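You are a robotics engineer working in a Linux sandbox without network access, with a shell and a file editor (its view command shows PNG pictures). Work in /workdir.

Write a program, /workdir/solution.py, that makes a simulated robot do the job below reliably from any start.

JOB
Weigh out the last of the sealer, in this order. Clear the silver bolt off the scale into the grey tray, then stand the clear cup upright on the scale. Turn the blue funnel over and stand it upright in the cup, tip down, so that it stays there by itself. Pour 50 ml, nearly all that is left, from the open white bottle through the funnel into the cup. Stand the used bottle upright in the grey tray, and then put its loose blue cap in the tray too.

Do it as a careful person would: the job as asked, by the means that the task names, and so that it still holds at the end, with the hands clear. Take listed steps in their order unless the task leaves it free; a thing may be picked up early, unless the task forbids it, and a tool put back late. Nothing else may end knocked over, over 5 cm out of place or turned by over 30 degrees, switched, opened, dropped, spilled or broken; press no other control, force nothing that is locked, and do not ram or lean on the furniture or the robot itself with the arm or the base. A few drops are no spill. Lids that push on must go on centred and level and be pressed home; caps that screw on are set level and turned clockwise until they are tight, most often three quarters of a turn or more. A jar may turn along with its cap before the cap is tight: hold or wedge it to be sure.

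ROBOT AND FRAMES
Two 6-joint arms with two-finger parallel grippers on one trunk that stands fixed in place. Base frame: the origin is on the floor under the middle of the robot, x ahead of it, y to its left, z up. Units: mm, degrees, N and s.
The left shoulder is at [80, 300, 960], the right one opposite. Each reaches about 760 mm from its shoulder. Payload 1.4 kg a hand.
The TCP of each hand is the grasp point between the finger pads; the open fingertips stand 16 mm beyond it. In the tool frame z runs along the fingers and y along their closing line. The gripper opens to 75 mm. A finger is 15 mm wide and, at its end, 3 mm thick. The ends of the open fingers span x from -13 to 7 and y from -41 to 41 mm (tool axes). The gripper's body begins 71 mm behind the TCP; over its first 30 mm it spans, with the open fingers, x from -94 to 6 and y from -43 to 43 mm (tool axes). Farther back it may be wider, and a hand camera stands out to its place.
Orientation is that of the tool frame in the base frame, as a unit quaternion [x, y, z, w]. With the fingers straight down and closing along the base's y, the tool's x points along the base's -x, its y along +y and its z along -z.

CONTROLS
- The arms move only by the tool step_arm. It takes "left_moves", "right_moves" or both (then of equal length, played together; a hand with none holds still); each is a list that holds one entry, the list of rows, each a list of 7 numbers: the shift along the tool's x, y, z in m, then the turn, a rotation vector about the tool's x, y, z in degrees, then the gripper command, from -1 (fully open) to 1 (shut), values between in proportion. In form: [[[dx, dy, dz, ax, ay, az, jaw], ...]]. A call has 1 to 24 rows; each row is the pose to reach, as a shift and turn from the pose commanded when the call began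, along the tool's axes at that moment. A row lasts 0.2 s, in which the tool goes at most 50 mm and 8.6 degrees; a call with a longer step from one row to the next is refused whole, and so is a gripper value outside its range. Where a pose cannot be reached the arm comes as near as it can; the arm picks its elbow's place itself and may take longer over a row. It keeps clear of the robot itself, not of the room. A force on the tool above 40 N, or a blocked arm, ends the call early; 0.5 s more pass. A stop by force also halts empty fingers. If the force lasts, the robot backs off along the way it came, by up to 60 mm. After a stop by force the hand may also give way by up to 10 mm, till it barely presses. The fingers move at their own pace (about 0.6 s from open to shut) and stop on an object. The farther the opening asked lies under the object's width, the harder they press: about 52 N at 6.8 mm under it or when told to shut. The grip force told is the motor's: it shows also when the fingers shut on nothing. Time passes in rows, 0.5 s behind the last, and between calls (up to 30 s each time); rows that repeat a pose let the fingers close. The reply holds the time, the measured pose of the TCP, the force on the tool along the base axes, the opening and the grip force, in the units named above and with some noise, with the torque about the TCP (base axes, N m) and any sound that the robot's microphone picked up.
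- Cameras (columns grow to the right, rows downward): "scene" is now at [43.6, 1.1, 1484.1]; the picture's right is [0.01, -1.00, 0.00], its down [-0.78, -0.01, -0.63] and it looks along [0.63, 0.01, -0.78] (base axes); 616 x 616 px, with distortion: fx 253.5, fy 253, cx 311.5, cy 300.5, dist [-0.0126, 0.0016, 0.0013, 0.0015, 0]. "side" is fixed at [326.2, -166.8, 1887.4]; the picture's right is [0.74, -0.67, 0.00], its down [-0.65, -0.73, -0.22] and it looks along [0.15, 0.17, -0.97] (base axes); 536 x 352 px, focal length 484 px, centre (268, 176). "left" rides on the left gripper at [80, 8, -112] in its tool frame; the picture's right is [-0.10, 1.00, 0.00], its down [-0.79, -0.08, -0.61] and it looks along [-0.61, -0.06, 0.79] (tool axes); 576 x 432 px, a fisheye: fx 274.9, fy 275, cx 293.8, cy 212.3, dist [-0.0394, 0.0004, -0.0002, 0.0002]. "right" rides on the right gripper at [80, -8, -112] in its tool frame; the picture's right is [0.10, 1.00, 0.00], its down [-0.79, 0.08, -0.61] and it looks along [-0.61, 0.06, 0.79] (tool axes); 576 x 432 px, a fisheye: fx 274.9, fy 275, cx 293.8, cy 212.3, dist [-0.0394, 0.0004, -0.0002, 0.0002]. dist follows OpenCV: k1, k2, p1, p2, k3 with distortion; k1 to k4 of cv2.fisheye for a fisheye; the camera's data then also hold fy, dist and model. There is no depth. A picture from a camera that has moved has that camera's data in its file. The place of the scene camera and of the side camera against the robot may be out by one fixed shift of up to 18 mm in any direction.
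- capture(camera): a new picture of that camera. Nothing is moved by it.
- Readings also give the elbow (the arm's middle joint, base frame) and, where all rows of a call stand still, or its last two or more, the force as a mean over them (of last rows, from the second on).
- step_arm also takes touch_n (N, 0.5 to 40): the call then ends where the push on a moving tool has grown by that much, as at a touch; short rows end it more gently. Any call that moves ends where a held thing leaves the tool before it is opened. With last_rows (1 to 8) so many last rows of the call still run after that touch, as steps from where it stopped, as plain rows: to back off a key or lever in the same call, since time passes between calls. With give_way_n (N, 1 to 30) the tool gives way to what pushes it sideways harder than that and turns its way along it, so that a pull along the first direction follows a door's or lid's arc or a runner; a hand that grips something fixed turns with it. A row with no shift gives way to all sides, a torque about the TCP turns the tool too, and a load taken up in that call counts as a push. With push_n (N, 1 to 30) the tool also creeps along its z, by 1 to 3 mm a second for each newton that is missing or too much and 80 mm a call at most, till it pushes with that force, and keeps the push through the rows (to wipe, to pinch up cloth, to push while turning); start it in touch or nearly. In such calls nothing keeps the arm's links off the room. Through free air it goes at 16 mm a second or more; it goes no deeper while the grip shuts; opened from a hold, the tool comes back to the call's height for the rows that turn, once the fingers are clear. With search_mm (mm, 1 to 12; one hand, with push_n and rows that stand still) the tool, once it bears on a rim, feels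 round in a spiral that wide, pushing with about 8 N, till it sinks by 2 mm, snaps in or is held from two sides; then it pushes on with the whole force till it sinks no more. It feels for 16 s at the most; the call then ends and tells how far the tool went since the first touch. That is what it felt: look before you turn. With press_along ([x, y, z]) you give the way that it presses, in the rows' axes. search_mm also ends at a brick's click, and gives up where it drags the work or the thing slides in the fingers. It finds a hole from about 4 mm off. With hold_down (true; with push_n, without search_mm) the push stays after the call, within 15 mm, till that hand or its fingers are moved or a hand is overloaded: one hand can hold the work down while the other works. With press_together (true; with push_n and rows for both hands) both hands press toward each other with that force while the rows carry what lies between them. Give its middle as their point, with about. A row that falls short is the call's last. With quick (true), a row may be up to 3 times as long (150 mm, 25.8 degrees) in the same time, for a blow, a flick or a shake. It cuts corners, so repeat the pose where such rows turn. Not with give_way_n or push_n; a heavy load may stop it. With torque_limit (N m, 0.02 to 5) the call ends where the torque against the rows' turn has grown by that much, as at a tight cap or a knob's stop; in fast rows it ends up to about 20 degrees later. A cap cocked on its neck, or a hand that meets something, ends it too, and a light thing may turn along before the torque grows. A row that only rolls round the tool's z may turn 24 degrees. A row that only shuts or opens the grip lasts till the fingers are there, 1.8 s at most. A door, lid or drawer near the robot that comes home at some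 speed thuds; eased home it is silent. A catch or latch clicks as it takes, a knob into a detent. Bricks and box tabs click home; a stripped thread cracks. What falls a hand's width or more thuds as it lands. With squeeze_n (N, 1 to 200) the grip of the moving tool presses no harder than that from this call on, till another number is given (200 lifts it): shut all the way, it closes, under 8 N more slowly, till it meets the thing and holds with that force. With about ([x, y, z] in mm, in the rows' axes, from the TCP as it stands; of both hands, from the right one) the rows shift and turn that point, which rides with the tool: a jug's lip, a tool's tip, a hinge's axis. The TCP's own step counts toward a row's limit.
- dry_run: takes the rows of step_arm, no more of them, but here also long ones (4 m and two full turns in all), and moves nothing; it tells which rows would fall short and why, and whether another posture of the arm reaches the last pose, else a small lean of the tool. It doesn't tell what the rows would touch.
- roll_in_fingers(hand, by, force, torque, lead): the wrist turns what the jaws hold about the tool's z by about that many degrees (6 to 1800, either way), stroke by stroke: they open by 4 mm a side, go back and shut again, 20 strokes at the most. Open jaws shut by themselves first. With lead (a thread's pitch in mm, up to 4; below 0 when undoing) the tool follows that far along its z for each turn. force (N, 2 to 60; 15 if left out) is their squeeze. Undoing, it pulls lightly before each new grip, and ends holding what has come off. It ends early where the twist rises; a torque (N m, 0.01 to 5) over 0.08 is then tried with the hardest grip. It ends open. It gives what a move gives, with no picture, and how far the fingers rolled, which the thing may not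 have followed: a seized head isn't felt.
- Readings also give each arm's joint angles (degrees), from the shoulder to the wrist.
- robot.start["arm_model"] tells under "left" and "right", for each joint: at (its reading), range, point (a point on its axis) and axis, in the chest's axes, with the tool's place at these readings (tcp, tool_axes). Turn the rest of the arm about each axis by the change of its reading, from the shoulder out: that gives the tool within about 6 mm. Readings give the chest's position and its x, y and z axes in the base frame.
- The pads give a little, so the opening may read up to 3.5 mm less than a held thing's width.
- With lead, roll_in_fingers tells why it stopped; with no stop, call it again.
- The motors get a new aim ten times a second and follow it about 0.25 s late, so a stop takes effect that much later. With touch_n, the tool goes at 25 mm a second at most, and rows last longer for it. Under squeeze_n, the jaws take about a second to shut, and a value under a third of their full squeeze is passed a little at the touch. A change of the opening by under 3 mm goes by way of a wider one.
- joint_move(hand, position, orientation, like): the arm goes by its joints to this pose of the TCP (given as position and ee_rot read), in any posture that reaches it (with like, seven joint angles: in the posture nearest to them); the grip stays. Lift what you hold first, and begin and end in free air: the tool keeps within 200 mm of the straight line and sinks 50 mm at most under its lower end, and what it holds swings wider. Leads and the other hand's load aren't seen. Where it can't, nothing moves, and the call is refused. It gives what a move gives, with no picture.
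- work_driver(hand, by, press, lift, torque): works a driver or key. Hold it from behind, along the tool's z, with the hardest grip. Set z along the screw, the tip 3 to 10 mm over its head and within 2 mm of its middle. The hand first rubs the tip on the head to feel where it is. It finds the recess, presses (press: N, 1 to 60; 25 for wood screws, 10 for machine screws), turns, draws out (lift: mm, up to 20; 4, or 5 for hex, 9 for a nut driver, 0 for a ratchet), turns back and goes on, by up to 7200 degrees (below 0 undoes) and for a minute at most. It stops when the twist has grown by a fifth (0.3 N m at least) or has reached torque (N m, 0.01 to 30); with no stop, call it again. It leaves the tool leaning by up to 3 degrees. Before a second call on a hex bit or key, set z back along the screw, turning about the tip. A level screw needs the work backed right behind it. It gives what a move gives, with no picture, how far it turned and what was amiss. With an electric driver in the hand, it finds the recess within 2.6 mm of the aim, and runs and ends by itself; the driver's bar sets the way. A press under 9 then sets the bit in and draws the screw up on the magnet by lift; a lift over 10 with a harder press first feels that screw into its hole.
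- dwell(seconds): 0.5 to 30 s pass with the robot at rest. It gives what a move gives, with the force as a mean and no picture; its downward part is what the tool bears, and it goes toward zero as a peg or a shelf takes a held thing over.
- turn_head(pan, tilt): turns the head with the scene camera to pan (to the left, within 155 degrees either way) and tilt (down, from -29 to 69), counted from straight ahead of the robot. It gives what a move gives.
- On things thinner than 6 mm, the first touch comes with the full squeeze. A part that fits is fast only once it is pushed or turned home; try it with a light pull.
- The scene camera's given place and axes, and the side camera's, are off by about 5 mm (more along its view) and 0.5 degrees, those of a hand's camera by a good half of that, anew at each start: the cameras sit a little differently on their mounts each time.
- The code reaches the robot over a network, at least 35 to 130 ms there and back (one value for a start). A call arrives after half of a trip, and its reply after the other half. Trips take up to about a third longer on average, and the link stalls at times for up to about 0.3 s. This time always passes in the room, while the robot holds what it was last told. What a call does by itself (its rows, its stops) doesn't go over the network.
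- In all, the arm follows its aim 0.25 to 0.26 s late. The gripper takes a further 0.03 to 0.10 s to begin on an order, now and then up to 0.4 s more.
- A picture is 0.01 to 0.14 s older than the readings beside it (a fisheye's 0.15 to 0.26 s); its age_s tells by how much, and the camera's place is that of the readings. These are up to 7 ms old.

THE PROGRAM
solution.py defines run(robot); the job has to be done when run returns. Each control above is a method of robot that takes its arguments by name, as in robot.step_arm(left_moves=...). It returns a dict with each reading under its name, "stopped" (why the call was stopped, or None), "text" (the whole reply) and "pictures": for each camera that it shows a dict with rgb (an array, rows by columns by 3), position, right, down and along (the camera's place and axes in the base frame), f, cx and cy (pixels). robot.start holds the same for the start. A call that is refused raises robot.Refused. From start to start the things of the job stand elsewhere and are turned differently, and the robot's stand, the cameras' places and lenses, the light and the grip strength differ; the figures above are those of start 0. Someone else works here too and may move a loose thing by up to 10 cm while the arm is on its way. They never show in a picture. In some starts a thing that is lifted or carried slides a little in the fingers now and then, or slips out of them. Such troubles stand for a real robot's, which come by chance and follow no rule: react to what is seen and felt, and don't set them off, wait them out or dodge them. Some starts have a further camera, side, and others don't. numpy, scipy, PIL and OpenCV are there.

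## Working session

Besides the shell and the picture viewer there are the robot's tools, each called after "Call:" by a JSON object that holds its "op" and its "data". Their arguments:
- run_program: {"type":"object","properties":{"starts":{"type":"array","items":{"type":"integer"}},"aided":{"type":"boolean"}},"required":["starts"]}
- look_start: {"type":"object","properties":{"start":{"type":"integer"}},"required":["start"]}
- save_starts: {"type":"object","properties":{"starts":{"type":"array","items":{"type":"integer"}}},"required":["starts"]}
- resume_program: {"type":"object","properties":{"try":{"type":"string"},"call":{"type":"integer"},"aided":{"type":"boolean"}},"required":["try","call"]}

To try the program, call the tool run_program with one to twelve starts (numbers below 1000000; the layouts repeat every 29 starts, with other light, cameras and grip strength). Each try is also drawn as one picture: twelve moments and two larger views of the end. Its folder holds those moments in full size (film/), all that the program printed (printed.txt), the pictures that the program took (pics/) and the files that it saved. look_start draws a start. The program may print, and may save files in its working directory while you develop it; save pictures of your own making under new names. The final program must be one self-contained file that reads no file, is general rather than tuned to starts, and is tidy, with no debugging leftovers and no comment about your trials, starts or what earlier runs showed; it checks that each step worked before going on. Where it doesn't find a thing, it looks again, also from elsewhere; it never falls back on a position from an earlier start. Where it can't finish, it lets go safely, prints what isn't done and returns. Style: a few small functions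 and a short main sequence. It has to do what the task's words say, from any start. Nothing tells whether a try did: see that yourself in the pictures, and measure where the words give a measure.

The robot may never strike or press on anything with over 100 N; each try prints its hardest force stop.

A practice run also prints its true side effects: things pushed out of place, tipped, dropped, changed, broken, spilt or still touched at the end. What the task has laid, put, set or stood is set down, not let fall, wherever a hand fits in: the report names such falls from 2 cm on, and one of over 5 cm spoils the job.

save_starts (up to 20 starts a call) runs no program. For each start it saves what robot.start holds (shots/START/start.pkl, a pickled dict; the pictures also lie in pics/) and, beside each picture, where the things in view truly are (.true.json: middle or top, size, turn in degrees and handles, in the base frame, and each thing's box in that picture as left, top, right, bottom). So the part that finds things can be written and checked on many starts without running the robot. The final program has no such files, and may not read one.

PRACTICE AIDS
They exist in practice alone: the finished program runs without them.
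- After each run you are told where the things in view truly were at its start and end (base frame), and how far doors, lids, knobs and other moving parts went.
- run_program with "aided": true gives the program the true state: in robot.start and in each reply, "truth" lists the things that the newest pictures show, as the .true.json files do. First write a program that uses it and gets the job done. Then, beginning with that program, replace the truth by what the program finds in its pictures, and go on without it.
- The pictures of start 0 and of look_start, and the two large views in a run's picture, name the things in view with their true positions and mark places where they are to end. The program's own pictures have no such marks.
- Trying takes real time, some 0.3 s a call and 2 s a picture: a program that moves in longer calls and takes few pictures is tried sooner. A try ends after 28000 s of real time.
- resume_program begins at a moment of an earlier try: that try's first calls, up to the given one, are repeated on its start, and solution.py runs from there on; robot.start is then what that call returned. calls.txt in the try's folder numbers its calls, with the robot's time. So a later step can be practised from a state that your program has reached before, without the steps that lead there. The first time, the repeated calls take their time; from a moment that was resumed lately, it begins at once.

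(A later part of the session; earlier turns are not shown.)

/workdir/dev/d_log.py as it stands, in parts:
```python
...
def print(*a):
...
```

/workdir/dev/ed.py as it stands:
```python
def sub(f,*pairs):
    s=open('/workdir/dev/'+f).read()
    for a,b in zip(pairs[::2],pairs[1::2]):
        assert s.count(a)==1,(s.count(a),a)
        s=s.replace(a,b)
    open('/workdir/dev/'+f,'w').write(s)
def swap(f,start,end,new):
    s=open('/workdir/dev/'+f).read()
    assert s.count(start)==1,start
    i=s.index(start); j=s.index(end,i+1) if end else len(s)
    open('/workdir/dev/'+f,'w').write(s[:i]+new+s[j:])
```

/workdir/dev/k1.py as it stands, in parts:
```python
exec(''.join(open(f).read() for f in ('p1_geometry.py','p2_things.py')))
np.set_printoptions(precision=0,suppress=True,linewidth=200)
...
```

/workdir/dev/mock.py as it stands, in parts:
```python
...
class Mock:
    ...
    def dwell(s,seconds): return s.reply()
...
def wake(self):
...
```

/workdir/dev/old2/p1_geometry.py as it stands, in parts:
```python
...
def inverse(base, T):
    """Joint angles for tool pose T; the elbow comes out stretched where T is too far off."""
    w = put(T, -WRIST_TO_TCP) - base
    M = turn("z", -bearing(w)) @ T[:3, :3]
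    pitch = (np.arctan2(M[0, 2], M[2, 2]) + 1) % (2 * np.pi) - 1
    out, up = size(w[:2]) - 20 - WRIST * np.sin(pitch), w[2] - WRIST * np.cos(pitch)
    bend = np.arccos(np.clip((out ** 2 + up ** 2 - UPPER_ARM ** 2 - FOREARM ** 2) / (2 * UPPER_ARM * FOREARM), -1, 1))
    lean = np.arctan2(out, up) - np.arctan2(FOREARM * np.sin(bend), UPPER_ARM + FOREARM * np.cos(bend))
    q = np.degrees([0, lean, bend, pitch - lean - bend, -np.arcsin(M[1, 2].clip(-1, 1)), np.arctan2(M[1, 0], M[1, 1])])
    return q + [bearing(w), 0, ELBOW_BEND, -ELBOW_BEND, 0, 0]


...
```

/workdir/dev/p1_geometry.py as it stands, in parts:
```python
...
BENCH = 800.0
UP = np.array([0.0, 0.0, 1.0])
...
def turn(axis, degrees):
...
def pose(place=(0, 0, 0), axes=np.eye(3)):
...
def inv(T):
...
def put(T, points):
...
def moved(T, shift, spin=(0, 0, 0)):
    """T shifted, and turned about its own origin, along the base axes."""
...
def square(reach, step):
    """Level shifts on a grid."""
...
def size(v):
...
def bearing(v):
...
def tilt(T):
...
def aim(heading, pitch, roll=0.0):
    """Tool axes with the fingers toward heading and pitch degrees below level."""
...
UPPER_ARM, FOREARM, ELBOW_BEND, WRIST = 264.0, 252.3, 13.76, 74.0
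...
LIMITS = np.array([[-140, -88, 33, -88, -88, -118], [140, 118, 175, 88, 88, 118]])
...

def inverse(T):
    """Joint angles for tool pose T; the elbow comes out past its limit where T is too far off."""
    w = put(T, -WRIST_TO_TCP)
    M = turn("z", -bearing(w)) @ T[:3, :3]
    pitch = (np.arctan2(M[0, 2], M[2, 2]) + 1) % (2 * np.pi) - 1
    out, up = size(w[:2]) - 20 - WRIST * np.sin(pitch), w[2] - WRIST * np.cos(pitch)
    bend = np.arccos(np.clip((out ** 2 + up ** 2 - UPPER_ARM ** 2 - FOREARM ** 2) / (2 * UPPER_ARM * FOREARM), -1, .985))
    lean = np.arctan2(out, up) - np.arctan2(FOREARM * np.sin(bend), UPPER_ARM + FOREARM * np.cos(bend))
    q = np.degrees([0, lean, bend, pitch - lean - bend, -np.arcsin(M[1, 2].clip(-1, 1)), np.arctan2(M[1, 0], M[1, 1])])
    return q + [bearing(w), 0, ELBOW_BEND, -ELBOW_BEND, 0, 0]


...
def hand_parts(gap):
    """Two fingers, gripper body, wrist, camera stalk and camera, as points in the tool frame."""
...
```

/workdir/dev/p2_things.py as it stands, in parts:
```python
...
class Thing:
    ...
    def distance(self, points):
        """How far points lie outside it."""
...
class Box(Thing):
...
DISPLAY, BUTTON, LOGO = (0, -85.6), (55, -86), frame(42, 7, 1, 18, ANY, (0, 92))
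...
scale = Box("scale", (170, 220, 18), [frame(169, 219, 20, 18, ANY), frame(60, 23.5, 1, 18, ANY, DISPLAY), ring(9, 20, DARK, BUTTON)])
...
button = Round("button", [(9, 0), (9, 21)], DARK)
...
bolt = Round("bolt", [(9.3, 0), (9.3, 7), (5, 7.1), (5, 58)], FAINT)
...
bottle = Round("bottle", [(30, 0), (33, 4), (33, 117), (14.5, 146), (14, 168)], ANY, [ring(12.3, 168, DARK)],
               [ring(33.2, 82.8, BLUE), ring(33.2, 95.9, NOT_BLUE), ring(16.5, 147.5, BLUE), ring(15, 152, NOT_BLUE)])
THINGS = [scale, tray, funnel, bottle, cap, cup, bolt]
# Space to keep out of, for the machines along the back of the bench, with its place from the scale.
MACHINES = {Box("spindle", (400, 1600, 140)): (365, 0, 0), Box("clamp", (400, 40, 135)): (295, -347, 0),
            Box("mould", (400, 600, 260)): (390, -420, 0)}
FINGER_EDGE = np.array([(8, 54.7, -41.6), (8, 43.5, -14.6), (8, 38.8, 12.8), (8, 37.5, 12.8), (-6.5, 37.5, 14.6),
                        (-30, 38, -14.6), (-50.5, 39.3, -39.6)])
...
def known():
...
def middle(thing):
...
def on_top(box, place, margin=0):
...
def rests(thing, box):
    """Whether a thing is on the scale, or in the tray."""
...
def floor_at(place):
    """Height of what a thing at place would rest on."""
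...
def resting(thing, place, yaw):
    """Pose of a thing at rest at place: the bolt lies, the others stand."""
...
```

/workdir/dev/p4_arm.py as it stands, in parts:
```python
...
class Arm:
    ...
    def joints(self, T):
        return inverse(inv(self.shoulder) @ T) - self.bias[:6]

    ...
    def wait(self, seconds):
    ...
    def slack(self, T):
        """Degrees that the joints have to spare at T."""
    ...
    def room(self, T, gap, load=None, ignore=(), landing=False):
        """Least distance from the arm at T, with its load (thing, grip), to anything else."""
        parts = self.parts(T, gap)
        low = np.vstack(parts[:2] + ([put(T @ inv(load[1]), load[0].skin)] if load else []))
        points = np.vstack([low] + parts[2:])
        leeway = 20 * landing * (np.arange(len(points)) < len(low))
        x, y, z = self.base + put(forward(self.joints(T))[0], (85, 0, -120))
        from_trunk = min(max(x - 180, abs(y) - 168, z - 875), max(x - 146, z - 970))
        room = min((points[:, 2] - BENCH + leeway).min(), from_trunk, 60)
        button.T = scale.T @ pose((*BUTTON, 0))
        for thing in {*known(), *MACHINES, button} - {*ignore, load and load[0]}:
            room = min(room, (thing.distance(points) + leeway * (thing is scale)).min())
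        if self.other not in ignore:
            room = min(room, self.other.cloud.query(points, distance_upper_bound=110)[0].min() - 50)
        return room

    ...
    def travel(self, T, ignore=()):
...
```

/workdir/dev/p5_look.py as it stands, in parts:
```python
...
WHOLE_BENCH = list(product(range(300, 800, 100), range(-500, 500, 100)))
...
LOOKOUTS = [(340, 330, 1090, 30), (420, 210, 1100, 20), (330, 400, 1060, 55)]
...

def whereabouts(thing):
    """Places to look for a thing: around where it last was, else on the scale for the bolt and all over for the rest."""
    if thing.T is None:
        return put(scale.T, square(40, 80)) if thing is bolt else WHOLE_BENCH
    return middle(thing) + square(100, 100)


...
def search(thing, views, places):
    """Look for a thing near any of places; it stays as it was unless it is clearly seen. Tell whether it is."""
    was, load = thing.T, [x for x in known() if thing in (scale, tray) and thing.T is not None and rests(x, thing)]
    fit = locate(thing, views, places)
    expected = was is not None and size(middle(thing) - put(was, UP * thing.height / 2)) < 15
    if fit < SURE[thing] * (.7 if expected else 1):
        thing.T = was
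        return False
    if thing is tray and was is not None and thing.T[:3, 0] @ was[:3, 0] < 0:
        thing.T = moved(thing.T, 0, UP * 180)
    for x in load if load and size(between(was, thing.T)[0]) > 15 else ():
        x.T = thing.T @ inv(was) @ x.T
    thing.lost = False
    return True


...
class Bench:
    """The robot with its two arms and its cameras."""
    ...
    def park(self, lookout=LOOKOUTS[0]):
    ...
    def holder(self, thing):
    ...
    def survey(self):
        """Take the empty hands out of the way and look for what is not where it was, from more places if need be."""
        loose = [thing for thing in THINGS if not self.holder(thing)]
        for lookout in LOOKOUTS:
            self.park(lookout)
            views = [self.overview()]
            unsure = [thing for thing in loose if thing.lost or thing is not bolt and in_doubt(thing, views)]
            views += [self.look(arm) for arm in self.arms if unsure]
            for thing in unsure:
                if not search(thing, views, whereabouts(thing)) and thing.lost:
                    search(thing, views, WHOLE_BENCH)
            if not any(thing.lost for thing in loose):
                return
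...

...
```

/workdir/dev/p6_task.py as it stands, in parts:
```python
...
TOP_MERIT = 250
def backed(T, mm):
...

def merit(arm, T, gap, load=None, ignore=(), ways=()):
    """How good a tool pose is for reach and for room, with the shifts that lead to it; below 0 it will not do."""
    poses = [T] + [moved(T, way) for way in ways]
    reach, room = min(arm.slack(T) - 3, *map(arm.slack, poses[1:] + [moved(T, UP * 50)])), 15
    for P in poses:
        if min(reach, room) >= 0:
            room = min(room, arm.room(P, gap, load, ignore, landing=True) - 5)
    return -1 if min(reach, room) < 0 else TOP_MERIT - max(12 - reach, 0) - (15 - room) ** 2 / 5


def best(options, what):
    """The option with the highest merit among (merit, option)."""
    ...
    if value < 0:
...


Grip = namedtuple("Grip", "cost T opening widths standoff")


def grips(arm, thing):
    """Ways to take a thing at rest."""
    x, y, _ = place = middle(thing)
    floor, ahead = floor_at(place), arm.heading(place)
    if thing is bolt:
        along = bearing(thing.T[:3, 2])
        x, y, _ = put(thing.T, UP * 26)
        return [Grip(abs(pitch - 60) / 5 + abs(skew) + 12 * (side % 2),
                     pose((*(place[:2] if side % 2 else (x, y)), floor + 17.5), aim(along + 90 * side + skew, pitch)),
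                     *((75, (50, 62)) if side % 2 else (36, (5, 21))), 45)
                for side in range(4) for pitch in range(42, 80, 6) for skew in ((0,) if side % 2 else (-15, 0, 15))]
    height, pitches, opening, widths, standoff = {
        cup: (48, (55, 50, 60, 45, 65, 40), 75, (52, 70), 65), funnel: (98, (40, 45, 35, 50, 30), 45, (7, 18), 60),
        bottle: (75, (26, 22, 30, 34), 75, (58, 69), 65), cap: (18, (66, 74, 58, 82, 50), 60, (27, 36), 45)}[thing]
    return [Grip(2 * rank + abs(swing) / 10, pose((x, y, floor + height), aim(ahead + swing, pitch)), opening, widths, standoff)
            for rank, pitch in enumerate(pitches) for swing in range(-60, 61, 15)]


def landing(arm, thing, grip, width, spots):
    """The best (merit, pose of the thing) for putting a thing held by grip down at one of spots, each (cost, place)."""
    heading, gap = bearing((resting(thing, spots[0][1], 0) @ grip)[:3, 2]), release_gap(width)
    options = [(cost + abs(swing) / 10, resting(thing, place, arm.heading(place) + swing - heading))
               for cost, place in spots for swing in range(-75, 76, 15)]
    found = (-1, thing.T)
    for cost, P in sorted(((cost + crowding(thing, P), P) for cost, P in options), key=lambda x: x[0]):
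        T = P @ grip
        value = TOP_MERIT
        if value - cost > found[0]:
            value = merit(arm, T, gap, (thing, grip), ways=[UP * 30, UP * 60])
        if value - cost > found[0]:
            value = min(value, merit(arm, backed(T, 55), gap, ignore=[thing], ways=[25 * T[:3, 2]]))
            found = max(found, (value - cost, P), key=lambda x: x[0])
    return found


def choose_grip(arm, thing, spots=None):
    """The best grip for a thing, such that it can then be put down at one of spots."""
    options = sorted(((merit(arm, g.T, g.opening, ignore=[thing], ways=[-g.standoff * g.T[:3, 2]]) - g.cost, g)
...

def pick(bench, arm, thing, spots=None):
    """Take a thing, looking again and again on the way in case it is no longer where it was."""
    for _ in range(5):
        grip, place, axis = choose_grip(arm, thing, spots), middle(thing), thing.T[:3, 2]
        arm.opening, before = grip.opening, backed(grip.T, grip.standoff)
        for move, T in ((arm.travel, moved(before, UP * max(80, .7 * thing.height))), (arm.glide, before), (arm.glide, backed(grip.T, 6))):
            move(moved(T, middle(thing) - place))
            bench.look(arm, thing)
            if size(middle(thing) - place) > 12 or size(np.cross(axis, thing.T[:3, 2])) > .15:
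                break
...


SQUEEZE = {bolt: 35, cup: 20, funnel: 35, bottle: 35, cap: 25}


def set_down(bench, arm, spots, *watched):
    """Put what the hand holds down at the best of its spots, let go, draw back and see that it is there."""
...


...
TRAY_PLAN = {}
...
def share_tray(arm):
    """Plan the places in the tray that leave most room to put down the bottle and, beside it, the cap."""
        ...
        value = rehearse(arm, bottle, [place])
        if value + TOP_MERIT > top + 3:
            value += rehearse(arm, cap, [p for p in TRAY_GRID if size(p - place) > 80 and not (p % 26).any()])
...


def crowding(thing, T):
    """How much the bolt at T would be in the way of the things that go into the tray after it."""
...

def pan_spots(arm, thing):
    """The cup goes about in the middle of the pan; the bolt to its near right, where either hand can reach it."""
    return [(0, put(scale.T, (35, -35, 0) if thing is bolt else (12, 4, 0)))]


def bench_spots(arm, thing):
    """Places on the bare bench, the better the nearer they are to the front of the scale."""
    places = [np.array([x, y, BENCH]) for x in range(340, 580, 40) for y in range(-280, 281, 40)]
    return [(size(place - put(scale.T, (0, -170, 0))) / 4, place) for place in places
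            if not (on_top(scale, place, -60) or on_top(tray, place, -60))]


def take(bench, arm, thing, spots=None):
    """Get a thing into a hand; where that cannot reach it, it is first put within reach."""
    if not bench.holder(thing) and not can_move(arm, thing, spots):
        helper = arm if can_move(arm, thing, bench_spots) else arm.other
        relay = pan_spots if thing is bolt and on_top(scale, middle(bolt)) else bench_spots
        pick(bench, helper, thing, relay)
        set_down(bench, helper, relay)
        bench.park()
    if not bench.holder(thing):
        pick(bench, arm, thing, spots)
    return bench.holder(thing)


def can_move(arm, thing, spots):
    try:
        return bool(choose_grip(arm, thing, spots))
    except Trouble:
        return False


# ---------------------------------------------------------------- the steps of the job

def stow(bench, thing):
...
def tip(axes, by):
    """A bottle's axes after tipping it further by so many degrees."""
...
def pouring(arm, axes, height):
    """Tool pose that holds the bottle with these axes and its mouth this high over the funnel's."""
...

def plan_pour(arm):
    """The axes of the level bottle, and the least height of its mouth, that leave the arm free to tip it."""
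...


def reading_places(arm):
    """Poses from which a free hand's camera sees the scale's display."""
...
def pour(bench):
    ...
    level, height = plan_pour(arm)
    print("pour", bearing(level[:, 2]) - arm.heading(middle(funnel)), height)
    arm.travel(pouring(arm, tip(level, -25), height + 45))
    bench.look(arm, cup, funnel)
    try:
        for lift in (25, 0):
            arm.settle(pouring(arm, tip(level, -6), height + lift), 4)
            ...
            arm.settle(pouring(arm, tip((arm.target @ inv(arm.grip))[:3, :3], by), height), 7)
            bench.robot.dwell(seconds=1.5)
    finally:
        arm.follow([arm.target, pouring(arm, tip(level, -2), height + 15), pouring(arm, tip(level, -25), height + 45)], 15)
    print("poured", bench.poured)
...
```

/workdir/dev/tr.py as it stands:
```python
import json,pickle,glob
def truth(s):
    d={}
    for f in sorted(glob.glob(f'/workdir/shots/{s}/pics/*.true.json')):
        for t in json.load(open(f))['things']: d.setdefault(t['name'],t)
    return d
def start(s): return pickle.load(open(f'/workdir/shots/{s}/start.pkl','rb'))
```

View /workdir/start0/pics/000_scene.png

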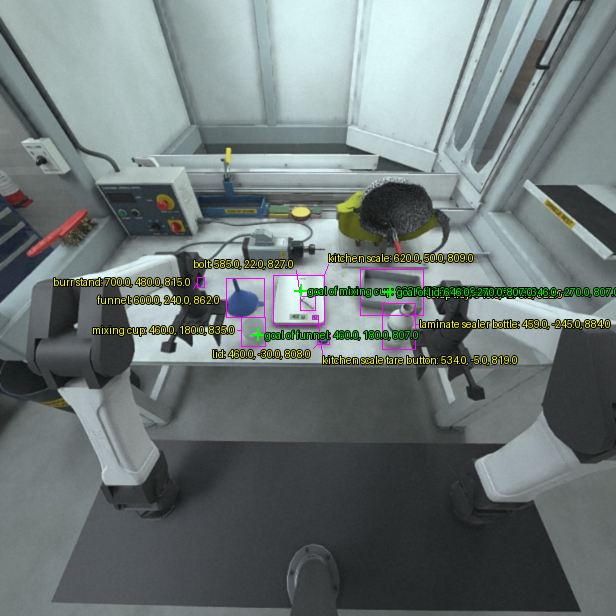

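```bash
cd /workdir/dev; sed -i 's/MACHINES/KEEP_OUT/g' *.py; cat > /tmp/e2.py <<'EOF'
from ed import *
swap('p2_things.py','# Space to keep out of','FINGER_EDGE =','''# The machines along the back of the bench and the drop in front of it, with their places from the scale.
KEEP_OUT = {Box("spindle", (400, 1600, 140)): (365, 0, 0), Box("clamp", (400, 40, 135)): (295, -347, 0),
            Box("mould", (400, 600, 260)): (390, -420, 0), Box("drop", (400, 1600, 0)): (-435, 0, -12)}
''')
sub('p4_arm.py','(thing.distance(points) + leeway * (thing is scale)).min())','(thing.distance(points) + leeway * (thing is scale)).min() - 3 * (thing.height > 60))')
sub('p5_look.py',
'''def whereabouts(thing):
    """Places to look for a thing: around where it last was, else on the scale for the bolt and all over for the rest."""
    if thing.T is None:
        return put(scale.T, square(40, 80)) if thing is bolt else WHOLE_BENCH
    return middle(thing) + square(100, 100)
''','''def haunts(thing):
    """Places to look for a thing afresh: the bolt on the scale, the rest all over."""
    return put(scale.T, square(40, 80)) if thing is bolt else WHOLE_BENCH


def whereabouts(thing):
    """Places around where a thing last was."""
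    return haunts(thing) if thing.T is None else middle(thing) + square(100, 100)
''',
'expected = was is not None and size(middle(thing) - put(was, UP * thing.height / 2)) < 15',
'expected = thing is bolt and rests(bolt, scale) if was is None else size(middle(thing) - put(was, UP * thing.height / 2)) < 15',
'''                    search(thing, views, WHOLE_BENCH)
            if not any''','''                    search(thing, views, WHOLE_BENCH if lookout is LOOKOUTS[-1] else haunts(thing))
            if not any''')
swap('p6_task.py','def merit(','def best(','''def merit(arm, T, gap, load=None, ignore=(), ways=()):
    """How good a tool pose is for reach and for room, with the shifts that lead to it; below 0 it will not do."""
    poses = [T] + [moved(T, way) for way in ways]
    reach, room = min(arm.slack(T) - 3, *map(arm.slack, poses[1:] + [moved(T, UP * 50)])), 19
    for P in poses:
        if min(reach, room) >= 0:
            room = min(room, arm.room(P, gap, load, ignore, landing=True) - 1)
    return -1 if min(reach, room) < 0 else TOP_MERIT - max(12 - reach, 0) - (19 - room) ** 3 / 70


''')
swap('p6_task.py','Grip = namedtuple','def pick(','''Grip = namedtuple("Grip", "cost T opening widths standoff")
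# For things that stand: heights and pitches of the hand, best first; opening; range of held widths; length of the approach.
HOLDS = {cup: ([(48, pitch) for pitch in (55, 50, 60, 45, 65, 40)], 75, (52, 70), 65),
         funnel: ([(98, pitch) for pitch in (40, 45, 35, 50, 30)], 45, (7, 18), 60),
         cap: ([(18, pitch) for pitch in (66, 74, 58, 82, 50)], 60, (27, 36), 45),
         bottle: ([(95, 17), (105, 14), (105, 22), (88, 21), (105, 27), (78, 26)], 75, (58, 69), 65)}
SQUEEZE = {bolt: 35, cup: 20, funnel: 35, bottle: 35, cap: 25}


def grips(arm, thing):
    """Ways to take a thing at rest; the bolt can be taken across its shank or end to end."""
    x, y, _ = place = middle(thing)
    floor, ahead = floor_at(place), arm.heading(place)
    if thing is bolt:
        along = bearing(thing.T[:3, 2])
        x, y, _ = put(thing.T, UP * 26)
        return [Grip(abs(pitch - 60) / 5 + abs(skew) + 12 * (side % 2),
                     pose((*(place[:2] if side % 2 else (x, y)), floor + 17.5), aim(along + 90 * side + skew, pitch)),
                     *((75, (50, 62)) if side % 2 else (36, (5, 21))), 45)
                for side in range(4) for pitch in range(42, 80, 6) for skew in ((0,) if side % 2 else (-15, 0, 15))]
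    holds, *rest = HOLDS[thing]
    return [Grip(2 * rank + abs(swing) / 10, pose((x, y, floor + height), aim(ahead + swing, pitch)), *rest)
            for rank, (height, pitch) in enumerate(holds) for swing in range(-60, 61, 15)]


def laid(thing, grip, place, yaw):
    """Pose of a thing put down from a grip; a funnel with a finger inside it can only be laid on its side."""
    T = resting(thing, place, yaw)
    if thing is funnel and grip[2, 3] < 40:
        return T @ pose((-50, 0, 56), turn("y", 113) @ turn("z", 180 - bearing(grip[:3, 3])))
    return T


def landing(arm, thing, grip, width, spots):
    """The best (merit, pose of the thing) for putting a thing held by grip down at one of spots, each (cost, place)."""
    heading, gap = bearing((laid(thing, grip, spots[0][1], 0) @ grip)[:3, 2]), release_gap(width)
    options = [(cost + abs(swing) / 10, laid(thing, grip, place, arm.heading(place) + swing - heading))
               for cost, place in spots for swing in range(-75, 76, 15)]
    found = (-1, thing.T)
    for cost, P in sorted(((cost + crowding(thing, P), P) for cost, P in options), key=lambda x: x[0]):
        T = P @ grip
        value = TOP_MERIT
        if value - cost > found[0]:
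            value = merit(arm, T, gap, (thing, grip), ways=[UP * 30, UP * 60])
        if value - cost > found[0]:
            value = min(value, merit(arm, backed(T, 55), gap, ignore=[thing], ways=[25 * T[:3, 2]]))
            found = max(found, (value - cost, P), key=lambda x: x[0])
    return found


def rate_grips(arm, thing, spots=None):
    """The grips that will do for a thing, as (merit, grip), given that it is then to be put down at one of spots."""
    options = sorted(((merit(arm, g.T, g.opening, ignore=[thing], ways=[-g.standoff * g.T[:3, 2]]) - g.cost, g)
                      for g in grips(arm, thing)), key=lambda x: x[0])
    kinds = {(round(g.T[2, 2], 2), g.opening): (value, g) for value, g in options if value >= 0}
    if not spots:
        return list(kinds.values())
    ends = [(value, landing(arm, thing, inv(thing.T) @ g.T, np.mean(g.widths), spots(arm, thing))[0], g) for value, g in kinds.values()]
    return [((value + end) / 2, g) for value, end, g in ends if end >= 0]


def release_gap(width):
    return min(width + 12, 75)


''')
sub('p6_task.py',
'''        grip, place, axis = choose_grip(arm, thing, spots), middle(thing), thing.T[:3, 2]
        arm.opening, before = grip.opening, backed(grip.T, grip.standoff)
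''','''        grip = best(rate_grips(arm, thing, spots), f"for the {arm.side} hand to move the {thing.name}")
        arm.opening, before, place, axis = grip.opening, backed(grip.T, grip.standoff), middle(thing), thing.T[:3, 2]
''',
'thing.T[:3, 2])) > .15','thing.T[:3, 2])) > .25',
'''SQUEEZE = {bolt: 35, cup: 20, funnel: 35, bottle: 35, cap: 25}


def set_down''','def set_down',
'if value + TOP_MERIT > top + 3:','if value >= 0 and value + TOP_MERIT > top + 3:')
swap('p6_task.py','def pan_spots(','# ---------------------------------------------------------------- the steps','''def pan_spots(arm, thing):
    """The middle of the pan, drawn toward the right arm: for the cup where it is far to pour, for the bolt to be in reach."""
    place = put(scale.T, (0, 18, 0))
    way = (min(arm.base, arm.other.base, key=lambda base: base[1]) - place) * (1, 1, 0)
    return [(0, place + way / size(way) * (62 if thing is bolt else np.clip((size(way) - 590) / 3, 0, 30)))]


def bench_spots(arm, thing):
    """Places on the bare bench, the better the nearer they are to the front of the scale."""
    places = [np.array([x, y, BENCH]) for x in range(340, 620, 30) for y in range(-320, 321, 40)]
    return [(size(place - put(scale.T, (0, -170, 0))) / 8, place) for place in places
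            if not any(on_top(box, place, -50) for box in (scale, tray, *KEEP_OUT))]


def prospect(arm, thing, spots):
    return max([-1] + [value for value, _ in rate_grips(arm, thing, spots)])


def take(bench, arm, thing, spots=None):
    """Get a thing into a hand; where that hand is cramped or cannot reach it, it is first put in a better place."""
    if not bench.holder(thing):
        direct = prospect(arm, thing, spots)
        relay = pan_spots if thing is bolt and on_top(scale, middle(bolt)) else bench_spots
        for helper in (arm, arm.other):
            if direct + 35 < TOP_MERIT and direct + 35 < prospect(helper, thing, relay):
                pick(bench, helper, thing, relay)
                set_down(bench, helper, relay)
                bench.park()
                break
        pick(bench, arm, thing, spots)
    return bench.holder(thing)


''')
swap('p6_task.py','def plan_pour(','def reading_places(','''def stream_room(arm, T):
    """How far the stream passes from a hand that holds the bottle at T."""
    hand = put(T, np.vstack(hand_parts(arm.gap)[:3])) - put(T @ inv(arm.grip), UP * bottle.height)
    return size(hand[hand[:, 2] < -8, :2]).min(initial=99)


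def plan_pour(arm):
    """The axes of the level bottle, and the least height of its mouth, that leave the arm free to tip it and dry."""
    options = []
    for swing, spin in product(range(40, 161, 10), range(-110, -19, 10)):
        level = aim(arm.heading(middle(funnel)) + swing, 0, spin - bearing(arm.grip[:3, 2]))
        for height in range(45, 105, 5):
            poses = [pouring(arm, tip(level, by), height + lift) for by, lift in ((19, 0), (10, 0), (0, 0), (-20, 30))]
            reach, dry = min(map(arm.slack, poses)), min(stream_room(arm, T) for T in poses[:2])
            if reach > 1 and dry > 15 and min(arm.room(T, arm.gap, (bottle, arm.grip)) for T in poses) > 14:
                options.append((100 - height + 2 * min(reach, 10) + 2 * min(dry, 30), (level, height)))
                break
    return best(options, "to pour")


''')
sub('p6_task.py',
'''    print("pour", bearing(level[:, 2]) - arm.heading(middle(funnel)), height)
    arm.travel(pouring(arm, tip(level, -25), height + 45))
''','''    print("pour", bearing(level[:, 2]) - arm.heading(middle(funnel)), height, stream_room(arm, pouring(arm, tip(level, 10), height)), min(arm.slack(pouring(arm, tip(level, by), height)) for by in (0, 19)))
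    arm.travel(pouring(arm, tip(level, -20), height + 30))
''',
'for lift in (25, 0):','for lift in (20, 0):',
'bench.robot.dwell(seconds=1.5)','arm.wait(2.5)',
'pouring(arm, tip(level, -25), height + 45)], 15)','pouring(arm, tip(level, -20), height + 30)], 15)')
EOF
PYTHONPATH=. python3 /tmp/e2.py; export OMP_NUM_THREADS=1; (timeout 560 python3 mock.py "[3,4,14,18,20,12,26,10,2,24,0,1,5,6]" > o1 2>&1 &) ; timeout 560 python3 mock.py "[7,8,9,11,13,15,16,17,19,21,22,23,25,27,28]" > o2 2>&1; sleep 5; cat o1 o2
```

```text
3 r:bolt p54 w13 r19 s43 -> r12 s68[-1. 16.]; l:cup p55 w61 r51 s39 -> r42 s34; l:funnel p40 w12 r60 s53 r:funnel p12 w7 r24 s48 -> r23 s47; -> r25 s67; r:bottle p22 w64 r52 s20 pour 90 45 40 20 R0.0/329/68 L1.0/365/42 poured 50 -> r44 s46[51. 28.]; r:cap p66 w32 r20 s55 -> r7 s35[-54. -24.]; 147 704 35s
4 r:bolt p42 w13 r19 s15 -> r7 s52[0. 9.]; l:cup p55 w61 r51 s31 -> r43 s55; l:funnel p40 w12 r60 s51 r:funnel p12 w7 r24 s47 -> r21 s47; -> r25 s53; r:bottle p17 w64 r27 s23 pour 80 50 52 9 R0.0/335/65 L1.0/364/42 poured 51 -> r15 s33[-52.  24.]; r:cap p66 w32 r20 s66 -> r9 s56[51. -3.]; 155 706 33s
14 r:bolt p54 w13 r19 s21 -> r13 s40[ -2. -11.]; l:cup p55 w61 r51 s31 -> r43 s55; l:funnel p40 w12 r60 s50 r:funnel p12 w7 r24 s47 -> r21 s47; -> r25 s53; r:bottle p17 w64 r29 s18 pour 70 50 39 19 R0.4/315/65 L1.0/364/42 poured 50 -> r14 s47[-53. -24.]; r:cap p66 w32 r20 s66 -> r14 s24[36. 27.]; 152 690 22s
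18 l:bolt p54 w13 r11 s18 -> r12 s35; r:bolt p42 w56 r19 s12 -> r3 s13[-25.  15.]; l:cup p50 w61 r51 s48 -> r42 s30; l:funnel p40 w12 r60 s64 r:funnel p12 w7 r23 s47 -> r21 s47; -> r25 s27; r:bottle p22 w64 r51 s21 pour 100 60 29 6 R0.1/322/60 L1.0/365/42 poured 50 -> r7 s62[-38. -24.]; r:cap p58 w32 r20 s55 -> r10 s50[53. 16.]; 178 788 24s
20 r:bolt p48 w13 r20 s53 -> r14 s69[ -3. -11.]; l:cup p55 w61 r51 s39 -> r42 s34; l:funnel p40 w12 r60 s53 r:funnel p12 w7 r24 s48 -> r23 s47; -> r25 s67; r:bottle p17 w64 r27 s18 pour 80 45 56 12 R0.0/336/67 L1.0/365/42 poured 50 -> r15 s40[-53. -24.]; r:cap p66 w32 r20 s55 -> r13 s44[36. 14.]; 149 691 22s
12 r:bolt p42 w13 r20 s28 -> r6 s41[ 2. 11.]; l:cup p45 w61 r50 s45 -> r42 s31; l:funnel p40 w12 r60 s63 r:funnel p11 w7 r23 s48 -> r22 s47; -> r25 s40; r:bottle p17 w64 r29 s25 pour 70 55 38 23 R0.6/306/65 L1.0/403/38 poured 51 -> r12 s58[-51.  24.]; r:cap p50 w32 r21 s67 -> r10 s30[54. -2.]; 155 705 16s
26 l:bolt p42 w13 r11 s20 -> r12 s61; r:bolt p48 w13 r19 s24 -> r2 s67[55. 39.]; l:cup p55 w61 r51 s45 -> r42 s28; l:funnel p40 w12 r60 s64 r:funnel p12 w7 r24 s47 -> r22 s47; -> r25 s51; r:bottle p22 w64 r51 s23 pour 80 55 32 23 R0.5/310/68 L1.0/365/42 poured 50 -> r20 s63[-11.  26.]; r:cap p50 w32 r21 s55 -> r1 s70[ 55. -12.]; 181 803 24s
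10 r:bolt p54 w13 r19 s18 -> r4 s15[-50. -38.]; l:cup p55 w61 r51 s45 -> r42 s28; l:funnel p40 w12 r60 s64 r:funnel p12 w7 r24 s47 -> r22 s47; -> r25 s51; r:bottle p27 w64 r56 s31 pour 90 60 29 15 R0.3/320/68 L1.0/365/42 poured 51 -> r13 s64[-37.  27.]; r:cap p58 w32 r20 s65 -> r11 s57[ 54. -11.]; 152 688 28s
2 Trouble: no room or no reach for the right hand to move the bolt Trouble: no room or no reach for the right hand to move the bolt Trouble: no room or no reach for the right hand to move the bolt Trouble: no room or no reach for the right hand to move the bolt Trouble: no room or no reach for the right hand to move the bolt Not done: clear the bolt into the tray Not done: stand the cup on the scale Not done: stand the funnel in the cup Not done: pour 50 ml Not done: stand the bottle in the tray Not done: put the cap in the tray 12 34 15s
24 r:bolt p42 w13 r15 s32 -> r5 s26[-2. -2.]; l:cup p55 w61 r51 s34 -> r42 s45; l:funnel p40 w12 r60 s51 r:funnel p12 w7 r24 s48 -> r22 s47; -> r26 s60; r:bottle p22 w64 r51 s14 pour 80 50 33 16 R0.4/320/70 L1.0/365/42 poured 51 -> r7 s60[50. 25.]; r:cap p58 w32 r21 s54 -> r12 s70[-55.  -2.]; 153 694 26s
0 r:bolt p48 w13 r19 s22 -> r11 s41[15. -2.]; l:cup p45 w61 r50 s45 -> r42 s31; l:funnel p40 w12 r60 s63 r:funnel p11 w7 r23 s48 -> r22 s47; -> r25 s40; r:bottle p17 w64 r29 s22 pour 80 50 39 13 R0.1/317/64 L1.0/364/42 poured 50 -> r17 s53[53. 24.]; r:cap p58 w32 r20 s65 -> r13 s22[-36. -14.]; 152 701 19s
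1 r:bolt p54 w56 r19 s26 -> r9 s52[ 29. -15.]; l:cup p55 w61 r51 s45 -> r42 s28; l:funnel p40 w12 r60 s64 r:funnel p12 w7 r24 s47 -> r22 s47; -> r25 s51; r:bottle p17 w64 r27 s21 pour 60 55 40 23 R0.9/298/67 L1.0/402/37 poured 51 -> r19 s53[-50.  25.]; r:cap p58 w32 r20 s65 -> r9 s31[54. 24.]; 155 694 22s
5 r:bolt p48 w13 r19 s23 -> r13 s61[ 3. -1.]; l:cup p55 w61 r51 s45 -> r42 s28; l:funnel p40 w12 r60 s64 r:funnel p12 w7 r24 s47 -> r22 s47; -> r25 s51; r:bottle p17 w64 r29 s20 pour 70 50 39 15 R0.6/311/67 L1.0/365/42 poured 50 -> r16 s44[-50. -27.]; r:cap p58 w32 r20 s65 -> r9 s57[54. -2.]; 154 702 28s
6 r:bolt p48 w13 r19 s32 -> r9 s53[  2. -16.]; l:cup p55 w61 r51 s45 -> r42 s28; l:funnel p40 w12 r60 s64 r:funnel p12 w7 r24 s47 -> r22 s47; -> r25 s51; r:bottle p17 w64 r30 s17 pour 70 50 39 15 R0.6/313/67 L1.0/365/42 poured 50 -> r25 s46[ 52. -28.]; r:cap p66 w32 r20 s66 -> r5 s35[-37. -41.]; 152 691 20s
7 l:bolt p60 w13 r18 s39 -> r11 s43; r:bolt p42 w13 r20 s17 -> r4 s41[11.  2.]; l:cup p55 w61 r51 s42 -> r42 s40; l:funnel p40 w12 r60 s63 r:funnel p12 w7 r23 s47 -> r21 s47; -> r24 s33; r:bottle p17 w64 r28 s41 pour 80 50 41 20 R0.1/322/62 L1.0/365/42 poured 50 -> r14 s57[ 51. -24.]; r:cap p50 w32 r21 s64 -> r2 s50[-41.  28.]; 180 811 25s
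8 r:bolt p42 w13 r10 s10 -> r5 s34[ -3. -15.]; l:cup p55 w61 r51 s45 -> r42 s28; l:funnel p40 w12 r60 s64 r:funnel p12 w7 r24 s47 -> r22 s47; -> r25 s51; r:bottle p27 w64 r60 s24 pour 90 60 29 15 R0.3/323/68 L1.0/365/42 poured 51 -> r13 s67[37. 25.]; r:cap p58 w32 r20 s65 -> r7 s62[-55.  -0.]; 152 692 23s
9 l:bolt p48 w13 r20 s24 -> r11 s60; r:bolt p42 w56 r20 s40 -> r6 s53[-15. -23.]; l:cup p55 w61 r51 s42 -> r42 s40; l:funnel p40 w12 r60 s63 r:funnel p12 w7 r23 s47 -> r21 s47; -> r25 s43; r:bottle p17 w64 r29 s23 pour 70 55 37 27 R0.5/307/63 L1.0/365/42 poured 51 -> r25 s43[51. 28.]; r:cap p66 w32 r20 s56 -> r6 s34[-54.  29.]; 180 814 25s
11 r:bolt p60 w13 r16 s22 -> r5 s41[-1. 29.]; l:cup p50 w61 r51 s44 -> r42 s25; l:funnel p40 w12 r60 s66 r:funnel p12 w7 r24 s48 -> r23 s47; -> r18 s55; r:bottle p17 w64 r29 s23 pour 80 50 49 16 R0.2/327/68 L1.0/366/42 poured 51 -> r25 s46[-52.  28.]; r:cap p66 w32 r20 s67 -> r8 s29[51. 28.]; 154 705 21s
13 r:bolt p48 w56 r19 s14 -> r-1 s69[24. 29.]; l:cup p55 w61 r51 s42 -> r42 s40; l:funnel p40 w12 r60 s63 r:funnel p12 w7 r23 s47 -> r21 s47; -> r25 s43; r:bottle p17 w64 r29 s18 pour 80 50 39 19 R0.1/322/63 L1.0/365/42 poured 50 -> r17 s48[ 51. -24.]; r:cap p58 w32 r20 s68 -> r9 s46[-54.   3.]; 153 697 26s
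15 r:bolt p60 w13 r19 s32 -> r7 s59[ -0. -29.]; l:cup p55 w61 r51 s34 -> r43 s45; l:funnel p40 w12 r60 s51 r:funnel p12 w7 r24 s48 -> r22 s47; -> r26 s60; r:bottle p17 w64 r29 s21 pour 70 50 39 30 R0.8/313/67 L1.0/365/42 poured 50 -> r20 s42[ 51. -28.]; r:cap p58 w32 r21 s54 -> r7 s64[-52. -29.]; 155 699 33s
16 l:bolt p66 w13 r15 s42 -> r11 s28; r:bolt p42 w13 r20 s17 -> r7 s68[ 1. 10.]; l:cup p55 w61 r51 s42 -> r42 s40; l:funnel p40 w12 r60 s63 r:funnel p12 w7 r23 s47 -> r21 s47; -> r25 s43; r:bottle p17 w64 r29 s29 pour 70 55 38 27 R0.6/310/63 L1.0/365/42 poured 51 -> r21 s42[53. 24.]; r:cap p66 w32 r20 s56 -> r12 s54[-36. -28.]; 179 795 29s
17 r:bolt p42 w13 r11 s15 -> r5 s26[ 3. 11.]; l:cup p40 w61 r37 s44 -> r30 s28; l:funnel p40 w12 r60 s61 r:funnel p11 w7 r23 s48 -> r20 s47; -> r25 s46; r:bottle p17 w64 r29 s22 pour 80 50 39 24 R0.4/312/66 L1.0/365/42 poured 50 -> r13 s50[-51.  24.]; r:cap p50 w32 r21 s59 -> r5 s22[ 54. -15.]; 151 697 24s
19 l:bolt p42 w13 r11 s26 -> r11 s63; r:bolt p54 w13 r19 s16 -> r5 s33[-24.  27.]; l:cup p55 w61 r51 s45 -> r42 s28; l:funnel p40 w12 r60 s64 r:funnel p12 w7 r24 s47 -> r22 s47; -> r25 s51; r:bottle p27 w64 r60 s24 pour 90 60 29 15 R0.3/320/68 L1.0/364/42 poured 51 -> r13 s59[-37. -25.]; r:cap p58 w32 r20 s65 -> r7 s56[54.  2.]; 175 773 27s
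21 l:bolt p42 w56 r11 s26 -> r11 s69; r:bolt p54 w13 r19 s17 -> r3 s53[-2. 29.]; l:cup p55 w61 r51 s42 -> r42 s40; l:funnel p40 w12 r60 s63 r:funnel p12 w7 r23 s47 -> r21 s47; -> r25 s43; r:bottle p17 w64 r29 s19 pour 80 50 39 19 R0.1/320/63 L1.0/365/42 poured 50 -> r25 s44[51. 28.]; r:cap p58 w32 r20 s68 -> r6 s42[-53.  29.]; 176 797 23s
22 l:bolt p48 w13 r19 s14 -> r11 s53; r:bolt p54 w13 r19 s14 -> r1 s35[25. 28.]; l:cup p55 w61 r51 s45 -> r42 s28; l:funnel p40 w12 r60 s64 r:funnel p12 w7 r24 s47 -> r22 s47; -> r25 s51; r:bottle p17 w64 r29 s23 pour 60 55 37 22 R0.9/299/68 L1.0/402/37 poured 51 -> r18 s52[ 51. -24.]; r:cap p58 w32 r20 s65 -> r8 s32[-41.  15.]; 178 785 22s
23 r:bolt p48 w56 r19 s28 -> r12 s45[-23.  25.]; l:cup p55 w61 r51 s39 -> r42 s34; l:funnel p40 w12 r60 s53 r:funnel p12 w7 r24 s48 -> r23 s47; -> r25 s67; r:bottle p17 w64 r30 s15 pour 80 45 53 10 R0.0/335/67 L1.0/365/42 poured 50 -> r26 s42[-37. -27.]; r:cap p58 w32 r21 s46 -> r10 s50[54. -2.]; 149 687 26s
25 r:bolt p48 w56 r20 s30 -> r13 s41[-25. -24.]; l:cup p50 w61 r51 s44 -> r42 s25; l:funnel p40 w12 r60 s66 r:funnel p12 w7 r24 s48 -> r23 s47; -> r25 s57; r:bottle p17 w64 r30 s16 pour 70 50 39 26 R0.8/307/69 L1.0/365/42 poured 50 -> r25 s46[-37.  28.]; r:cap p58 w32 r21 s57 -> r10 s56[ 53. -10.]; 156 714 39s
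27 r:bolt p54 w13 r20 s47 -> r8 s60[-10.  38.]; l:cup p55 w61 r51 s39 -> r42 s34; l:funnel p40 w12 r60 s53 r:funnel p12 w7 r24 s48 -> r23 s47; -> r17 s63; r:bottle p22 w64 r51 s22 pour 90 50 34 20 R0.2/320/67 L1.0/365/42 poured 50 -> r23 s52[-36. -25.]; r:cap p58 w32 r21 s46 -> r7 s64[54. -1.]; 156 704 46s
28 l:bolt p48 w13 r19 s20 -> r12 s55; r:bolt p60 w56 r19 s23 -> r9 s41[-29.  14.]; l:cup p55 w61 r51 s45 -> r42 s28; l:funnel p40 w12 r60 s64 r:funnel p12 w7 r24 s47 -> r22 s47; -> r25 s51; r:bottle p17 w64 r29 s18 pour 70 50 39 15 R0.6/313/67 L1.0/365/42 poured 50 -> r25 s44[50. 28.]; r:cap p66 w32 r20 s66 -> r7 s23[-55. -25.]; 176 800 27s
```

```bash
cd /workdir/dev; cat > /tmp/e3.py <<'EOF'
from ed import *
swap('p6_task.py','def laid(','def landing(','''def laid(thing, grip, place, yaw):
    """Pose in which a thing touches down from a grip. The bolt goes one end first, so that the hand is steep enough
    to reach into the tray; a funnel with a finger inside it can only be laid on its side."""
    T = resting(thing, place, yaw)
    if thing is bolt:
        T = T @ grip @ pose(axes=turn("y", np.clip(152 - tilt(T @ grip), 0, 20))) @ inv(grip)
    if thing is funnel and grip[2, 3] < 40:
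        T = T @ pose((-50, 0, 0), turn("y", 113) @ turn("z", 180 - bearing(grip[:3, 3])))
    return moved(T, UP * (floor_at(place) - put(T, thing.skin)[:, 2].min()))


''')
EOF
PYTHONPATH=. python3 /tmp/e3.py; cat > m5.py <<'EOF'
from mock import *
import mock
for n in eval(sys.argv[1]):
    m=Mock(n); b=Bench(m); b.wake(); share_tray(b.right)
    print(n,middle(bolt),bearing(bolt.T[:3,2]),{t.name:p for t,p in TRAY_PLAN.items()})
    for arm in b.arms:
        print(arm.side,[(round(v),round(tilt(g.T)-90),g.opening,round(bearing(g.T[:3,2]))) for v,g in rate_grips(arm,bolt)])
        for sp in (tray_spots,pan_spots,bench_spots): print('  ',sp.__name__,[(round(v),round(tilt(g.T)-90),g.opening) for v,g in rate_grips(arm,bolt,sp)])
EOF
OMP_NUM_THREADS=1 timeout 500 python3 m5.py "[2,18,7,22]"
```

```text
2 [606.  85. 826.] 62.0 {'bottle': array([ 50., -24.,   2.]), 'cap': array([-52., -26.,   2.])}
left []
   tray_spots []
   pan_spots []
   bench_spots []
right []
   tray_spots []
   pan_spots []
   bench_spots []
18 [632. 130. 826.] -42.0 {'bottle': array([-38., -24.,   2.]), 'cap': array([52.,  0.,  2.])}
left [(212, 42, 36, -57), (232, 54, 36, -42), (232, 48, 36, -57)]
   tray_spots []
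   pan_spots []
   bench_spots [(230, 42, 36), (240, 54, 36), (240, 48, 36)]
right []
   tray_spots []
   pan_spots []
   bench_spots []
7 [576. 133. 826.] -14.999999999999998 {'bottle': array([ 50., -24.,   2.]), 'cap': array([-26.,  26.,   2.])}
left [(233, 48, 36, 0), (234, 54, 36, 0), (231, 42, 36, 0), (250, 60, 36, -15), (249, 66, 36, -15)]
   tray_spots []
   pan_spots [(241, 48, 36), (242, 54, 36), (241, 42, 36), (250, 60, 36), (249, 66, 36)]
   bench_spots [(240, 48, 36), (241, 54, 36), (239, 42, 36), (249, 60, 36), (248, 66, 36)]
right []
   tray_spots []
   pan_spots []
   bench_spots []
22 [601.  85. 826.] -151.0 {'bottle': array([ 50., -24.,   2.]), 'cap': array([-52.,  -0.,   2.])}
left [(205, 54, 75, -61), (231, 42, 36, 29), (230, 54, 36, 14), (239, 48, 36, 29)]
   tray_spots []
   pan_spots [(228, 54, 75), (241, 42, 36), (240, 54, 36), (245, 48, 36)]
   bench_spots [(227, 54, 75), (240, 42, 36), (239, 54, 36), (244, 48, 36)]
right []
   tray_spots []
   pan_spots []
   bench_spots []
```

```bash
cd /workdir/dev; cat > m6.py <<'EOF'
from mock import *
def why(arm,T,gap,ign,load=None):
    parts=arm.parts(T,gap); names='f1 f2 body wrist stalk cam link fore'.split(); button.T = scale.T @ pose((*BUTTON, 0))
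    o=[(t.distance(p).min()+20*(t is scale and k<2),t.name,names[k]) for t in {*known(),*KEEP_OUT,button}-set(ign) for k,p in enumerate(parts)]+[(p[:,2].min()-800+20*(k<2),'bench',names[k]) for k,p in enumerate(parts)]
    d,a,b=min(o); return '%.0f %s-%s'%(d,a,b)
if __name__=='__main__':
  for n in eval(sys.argv[1]):
    m=Mock(n); b=Bench(m); b.wake()
    for arm in b.arms:
        for g in grips(arm,bolt):
            if arm.slack(g.T)>-9: print(arm.side,round(tilt(g.T)-90),g.opening,round(bearing(g.T[:3,2])),arm.joints(g.T),round(arm.slack(g.T)),round(arm.slack(moved(g.T,UP*50))),why(arm,g.T,g.opening,[bolt]),'|',why(arm,backed(g.T,45),g.opening,[bolt]))
EOF
OMP_NUM_THREADS=1 timeout 500 python3 m6.py "[2]"; python3 fo.py 12 | head -30; cat fo.py
```

```text
left 42 75 -28 [-20.  47.  83.   2.   6.   5.] 50 46 -19 cup-cam | -9 cup-cam
left 48 75 -28 [-21.  50.  74.  15.   5.   6.] 41 35 -13 cup-cam | 9 cup-cam
left 54 75 -28 [-21.  55.  62.  28.   4.   6.] 29 21 -1 cup-cam | 27 cup-cam
left 60 75 -28 [-21.  62.  46.  42.   4.   6.] 13 -1 6 cup-cam | 45 cup-cam
right 42 36 47 [ 33.  70.  39.  24. -10.  -9.] 6 -7 13 scale-cam | 45 cap-cam
012_start10 ('left', array([ 1.,  4.,  6., 14.]), 123) ('right', array([ 2.,  6., 12., 16.]), 42)
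012_start12 ('left', array([ 1.,  4.,  8., 12.]), 71) ('right', array([ 2.,  6.,  9., 15.]), 163)
012_start15 ('left', array([ 1.,  4.,  7., 13.]), 63) ('right', array([ 2.,  5., 10., 13.]), 171)
012_start21 ('left', array([ 1.,  4.,  9., 15.]), 13) ('right', array([ 2.,  8., 13., 15.]), 265)
012_start26 ('left', array([1., 4., 7., 9.]), 56) ('right', array([ 1.,  6., 13., 16.]), 142)
/012_start3 ('left', array([1., 3., 7., 8.]), 50) ('right', array([2., 4., 8., 9.]), 155)
/012_start4 ('left', array([ 1.,  6., 11., 16.]), 124) ('right', array([ 1.,  2.,  7., 11.]), 26)
012_start47 ('left', array([ 2.,  4.,  8., 16.]), 81) ('right', array([ 2.,  6., 10., 19.]), 172)
/012_start5 ('left', array([ 1.,  4.,  6., 14.]), 60) ('right', array([ 2.,  5., 11., 13.]), 158)
/012_start6 ('left', array([ 1.,  5.,  8., 13.]), 68) ('right', array([ 2.,  6., 11., 13.]), 180)
012_start60 ('left', array([ 2.,  6., 15., 26.]), 25) ('right', array([ 2.,  6., 12., 14.]), 242)
/012_start7 ('left', array([ 2.,  4.,  8., 11.]), 10) ('right', array([ 1.,  5.,  9., 13.]), 157)
import sys,glob,pickle,numpy as np
np.set_printoptions(precision=0,suppress=True,linewidth=200)
r,_,st=sys.argv[1].partition('.')
for d in sorted(glob.glob(f'/workdir/runs/{int(r):03d}_start{st or "*"}')):
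    L=pickle.load(open(d+'/log.pkl','rb')); first=pickle.load(open(d+'/fits.pkl','rb'))[0]
    if len(sys.argv)>2:
        s=sys.argv[2]
        for i in range(int(sys.argv[3]),int(sys.argv[4])):
            n,k,r=L[i-first]
            if s+'_moves' in k: print(i,len(k[s+'_moves'][0]),np.array(r[s+'_position']),'F',np.array(r[s+'_ft_force']),'M',np.array(r[s+'_ft_torque'])*100,np.array(r[s+'_joint angles']),r[s+'_finger_gap'],(r['stopped'] or '')[:20])
    else:
        print(d[-11:],*[(s,np.percentile(F,[50,90,99,100]),int(np.argmax(F))) for s in ('left','right') for F in [[np.linalg.norm(r.get(s+'_ft_force',0)) for _,_,r in L]]])
```

```bash
cd /workdir/dev; cat > /tmp/e3.py <<'EOF'
from ed import *
swap('p6_task.py','def laid(','    found = (-1, thing.T)','''def laid(thing, grip, place, yaw, nod=0):
    """Pose in which a thing touches down, with the hand steeper by nod; a funnel held by its rim goes on its side."""
    T = resting(thing, place, yaw) @ grip @ pose(axes=turn("y", nod)) @ inv(grip)
    if thing is funnel and grip[2, 3] < 40:
        T = T @ pose((-50, 0, 0), turn("y", 113) @ turn("z", 180 - bearing(grip[:3, 3])))
    return moved(T, UP * (floor_at(place) - put(T, thing.skin)[:, 2].min()))


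def landing(arm, thing, grip, width, spots):
    """The best (merit, pose of the thing) for putting a thing held by grip down at one of spots, each (cost, place)."""
    heading, gap = bearing((laid(thing, grip, spots[0][1], 0) @ grip)[:3, 2]), release_gap(width)
    options = [(cost + abs(swing) / 10 + nod / 4, laid(thing, grip, place, arm.heading(place) + swing - heading, nod))
               for cost, place in spots for swing in range(-75, 76, 15) for nod in ((0, 8, 16) if thing is bolt else (0,))]
''')
sub('p6_task.py','''    reach, room = min(arm.slack(T) - 3, *map(arm.slack, poses[1:] + [moved(T, UP * 50)])), 19
''','''    reach, room = min(arm.slack(T) - 2, *map(arm.slack, poses)), 19
''')
sub('p1_geometry.py','''def inverse(T):
    """Joint angles for tool pose T; the elbow comes out past its limit where T is too far off."""''','''def inverse(T, straightest=ELBOW_BEND):
    """Joint angles for tool pose T, or for the nearest pose that needs no straighter elbow."""''',
'''    bend = np.arccos(np.clip((out ** 2 + up ** 2 - UPPER_ARM ** 2 - FOREARM ** 2) / (2 * UPPER_ARM * FOREARM), -1, .985))
''','''    bend = np.arccos(np.clip((out ** 2 + up ** 2 - UPPER_ARM ** 2 - FOREARM ** 2) / (2 * UPPER_ARM * FOREARM), -1, 1))
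    bend = max(bend, np.radians(straightest - ELBOW_BEND))
''')
sub('p4_arm.py','return inverse(inv(self.shoulder) @ T) - self.bias[:6]','return inverse(inv(self.shoulder) @ T, LIMITS[0, 2] + self.bias[2] - .1) - self.bias[:6]')
EOF
PYTHONPATH=. python3 /tmp/e3.py; time OMP_NUM_THREADS=1 timeout 500 python3 m5.py "[2,18,22]"
```

```text
2 [606.  85. 826.] 62.0 {'bottle': array([ 50., -24.,   2.]), 'cap': array([-52., -26.,   2.])}
left [(163, 60, 75, -28)]
   tray_spots []
   pan_spots []
   bench_spots [(205, 60, 75)]
right [(218, 42, 36, 47)]
   tray_spots [(223, 42, 36)]
   pan_spots [(233, 42, 36)]
   bench_spots [(232, 42, 36)]
18 [632. 130. 826.] -42.0 {'bottle': array([-38., -24.,   2.]), 'cap': array([52.,  0.,  2.])}
left [(212, 42, 36, -57), (236, 54, 36, -42), (226, 60, 36, -27), (233, 48, 36, -57)]
   tray_spots []
   pan_spots [(231, 42, 36), (243, 54, 36), (237, 60, 36), (241, 48, 36)]
   bench_spots [(229, 42, 36), (242, 54, 36), (237, 60, 36), (240, 48, 36)]
right []
   tray_spots []
   pan_spots []
   bench_spots []
22 [601.  85. 826.] -151.0 {'bottle': array([ 50., -24.,   2.]), 'cap': array([-52.,  -0.,   2.])}
left [(212, 54, 75, -61), (231, 42, 36, 29), (248, 48, 36, 29), (234, 54, 36, 14)]
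   tray_spots []
   pan_spots [(231, 54, 75), (241, 42, 36), (249, 48, 36), (242, 54, 36)]
   bench_spots [(230, 54, 75), (239, 42, 36), (248, 48, 36), (241, 54, 36)]
right [(224, 42, 36, 29)]
   tray_spots [(226, 42, 36)]
   pan_spots [(236, 42, 36)]
   bench_spots [(235, 42, 36)]
real	0m25.799s
user	0m25.643s
sys	0m0.105s
```

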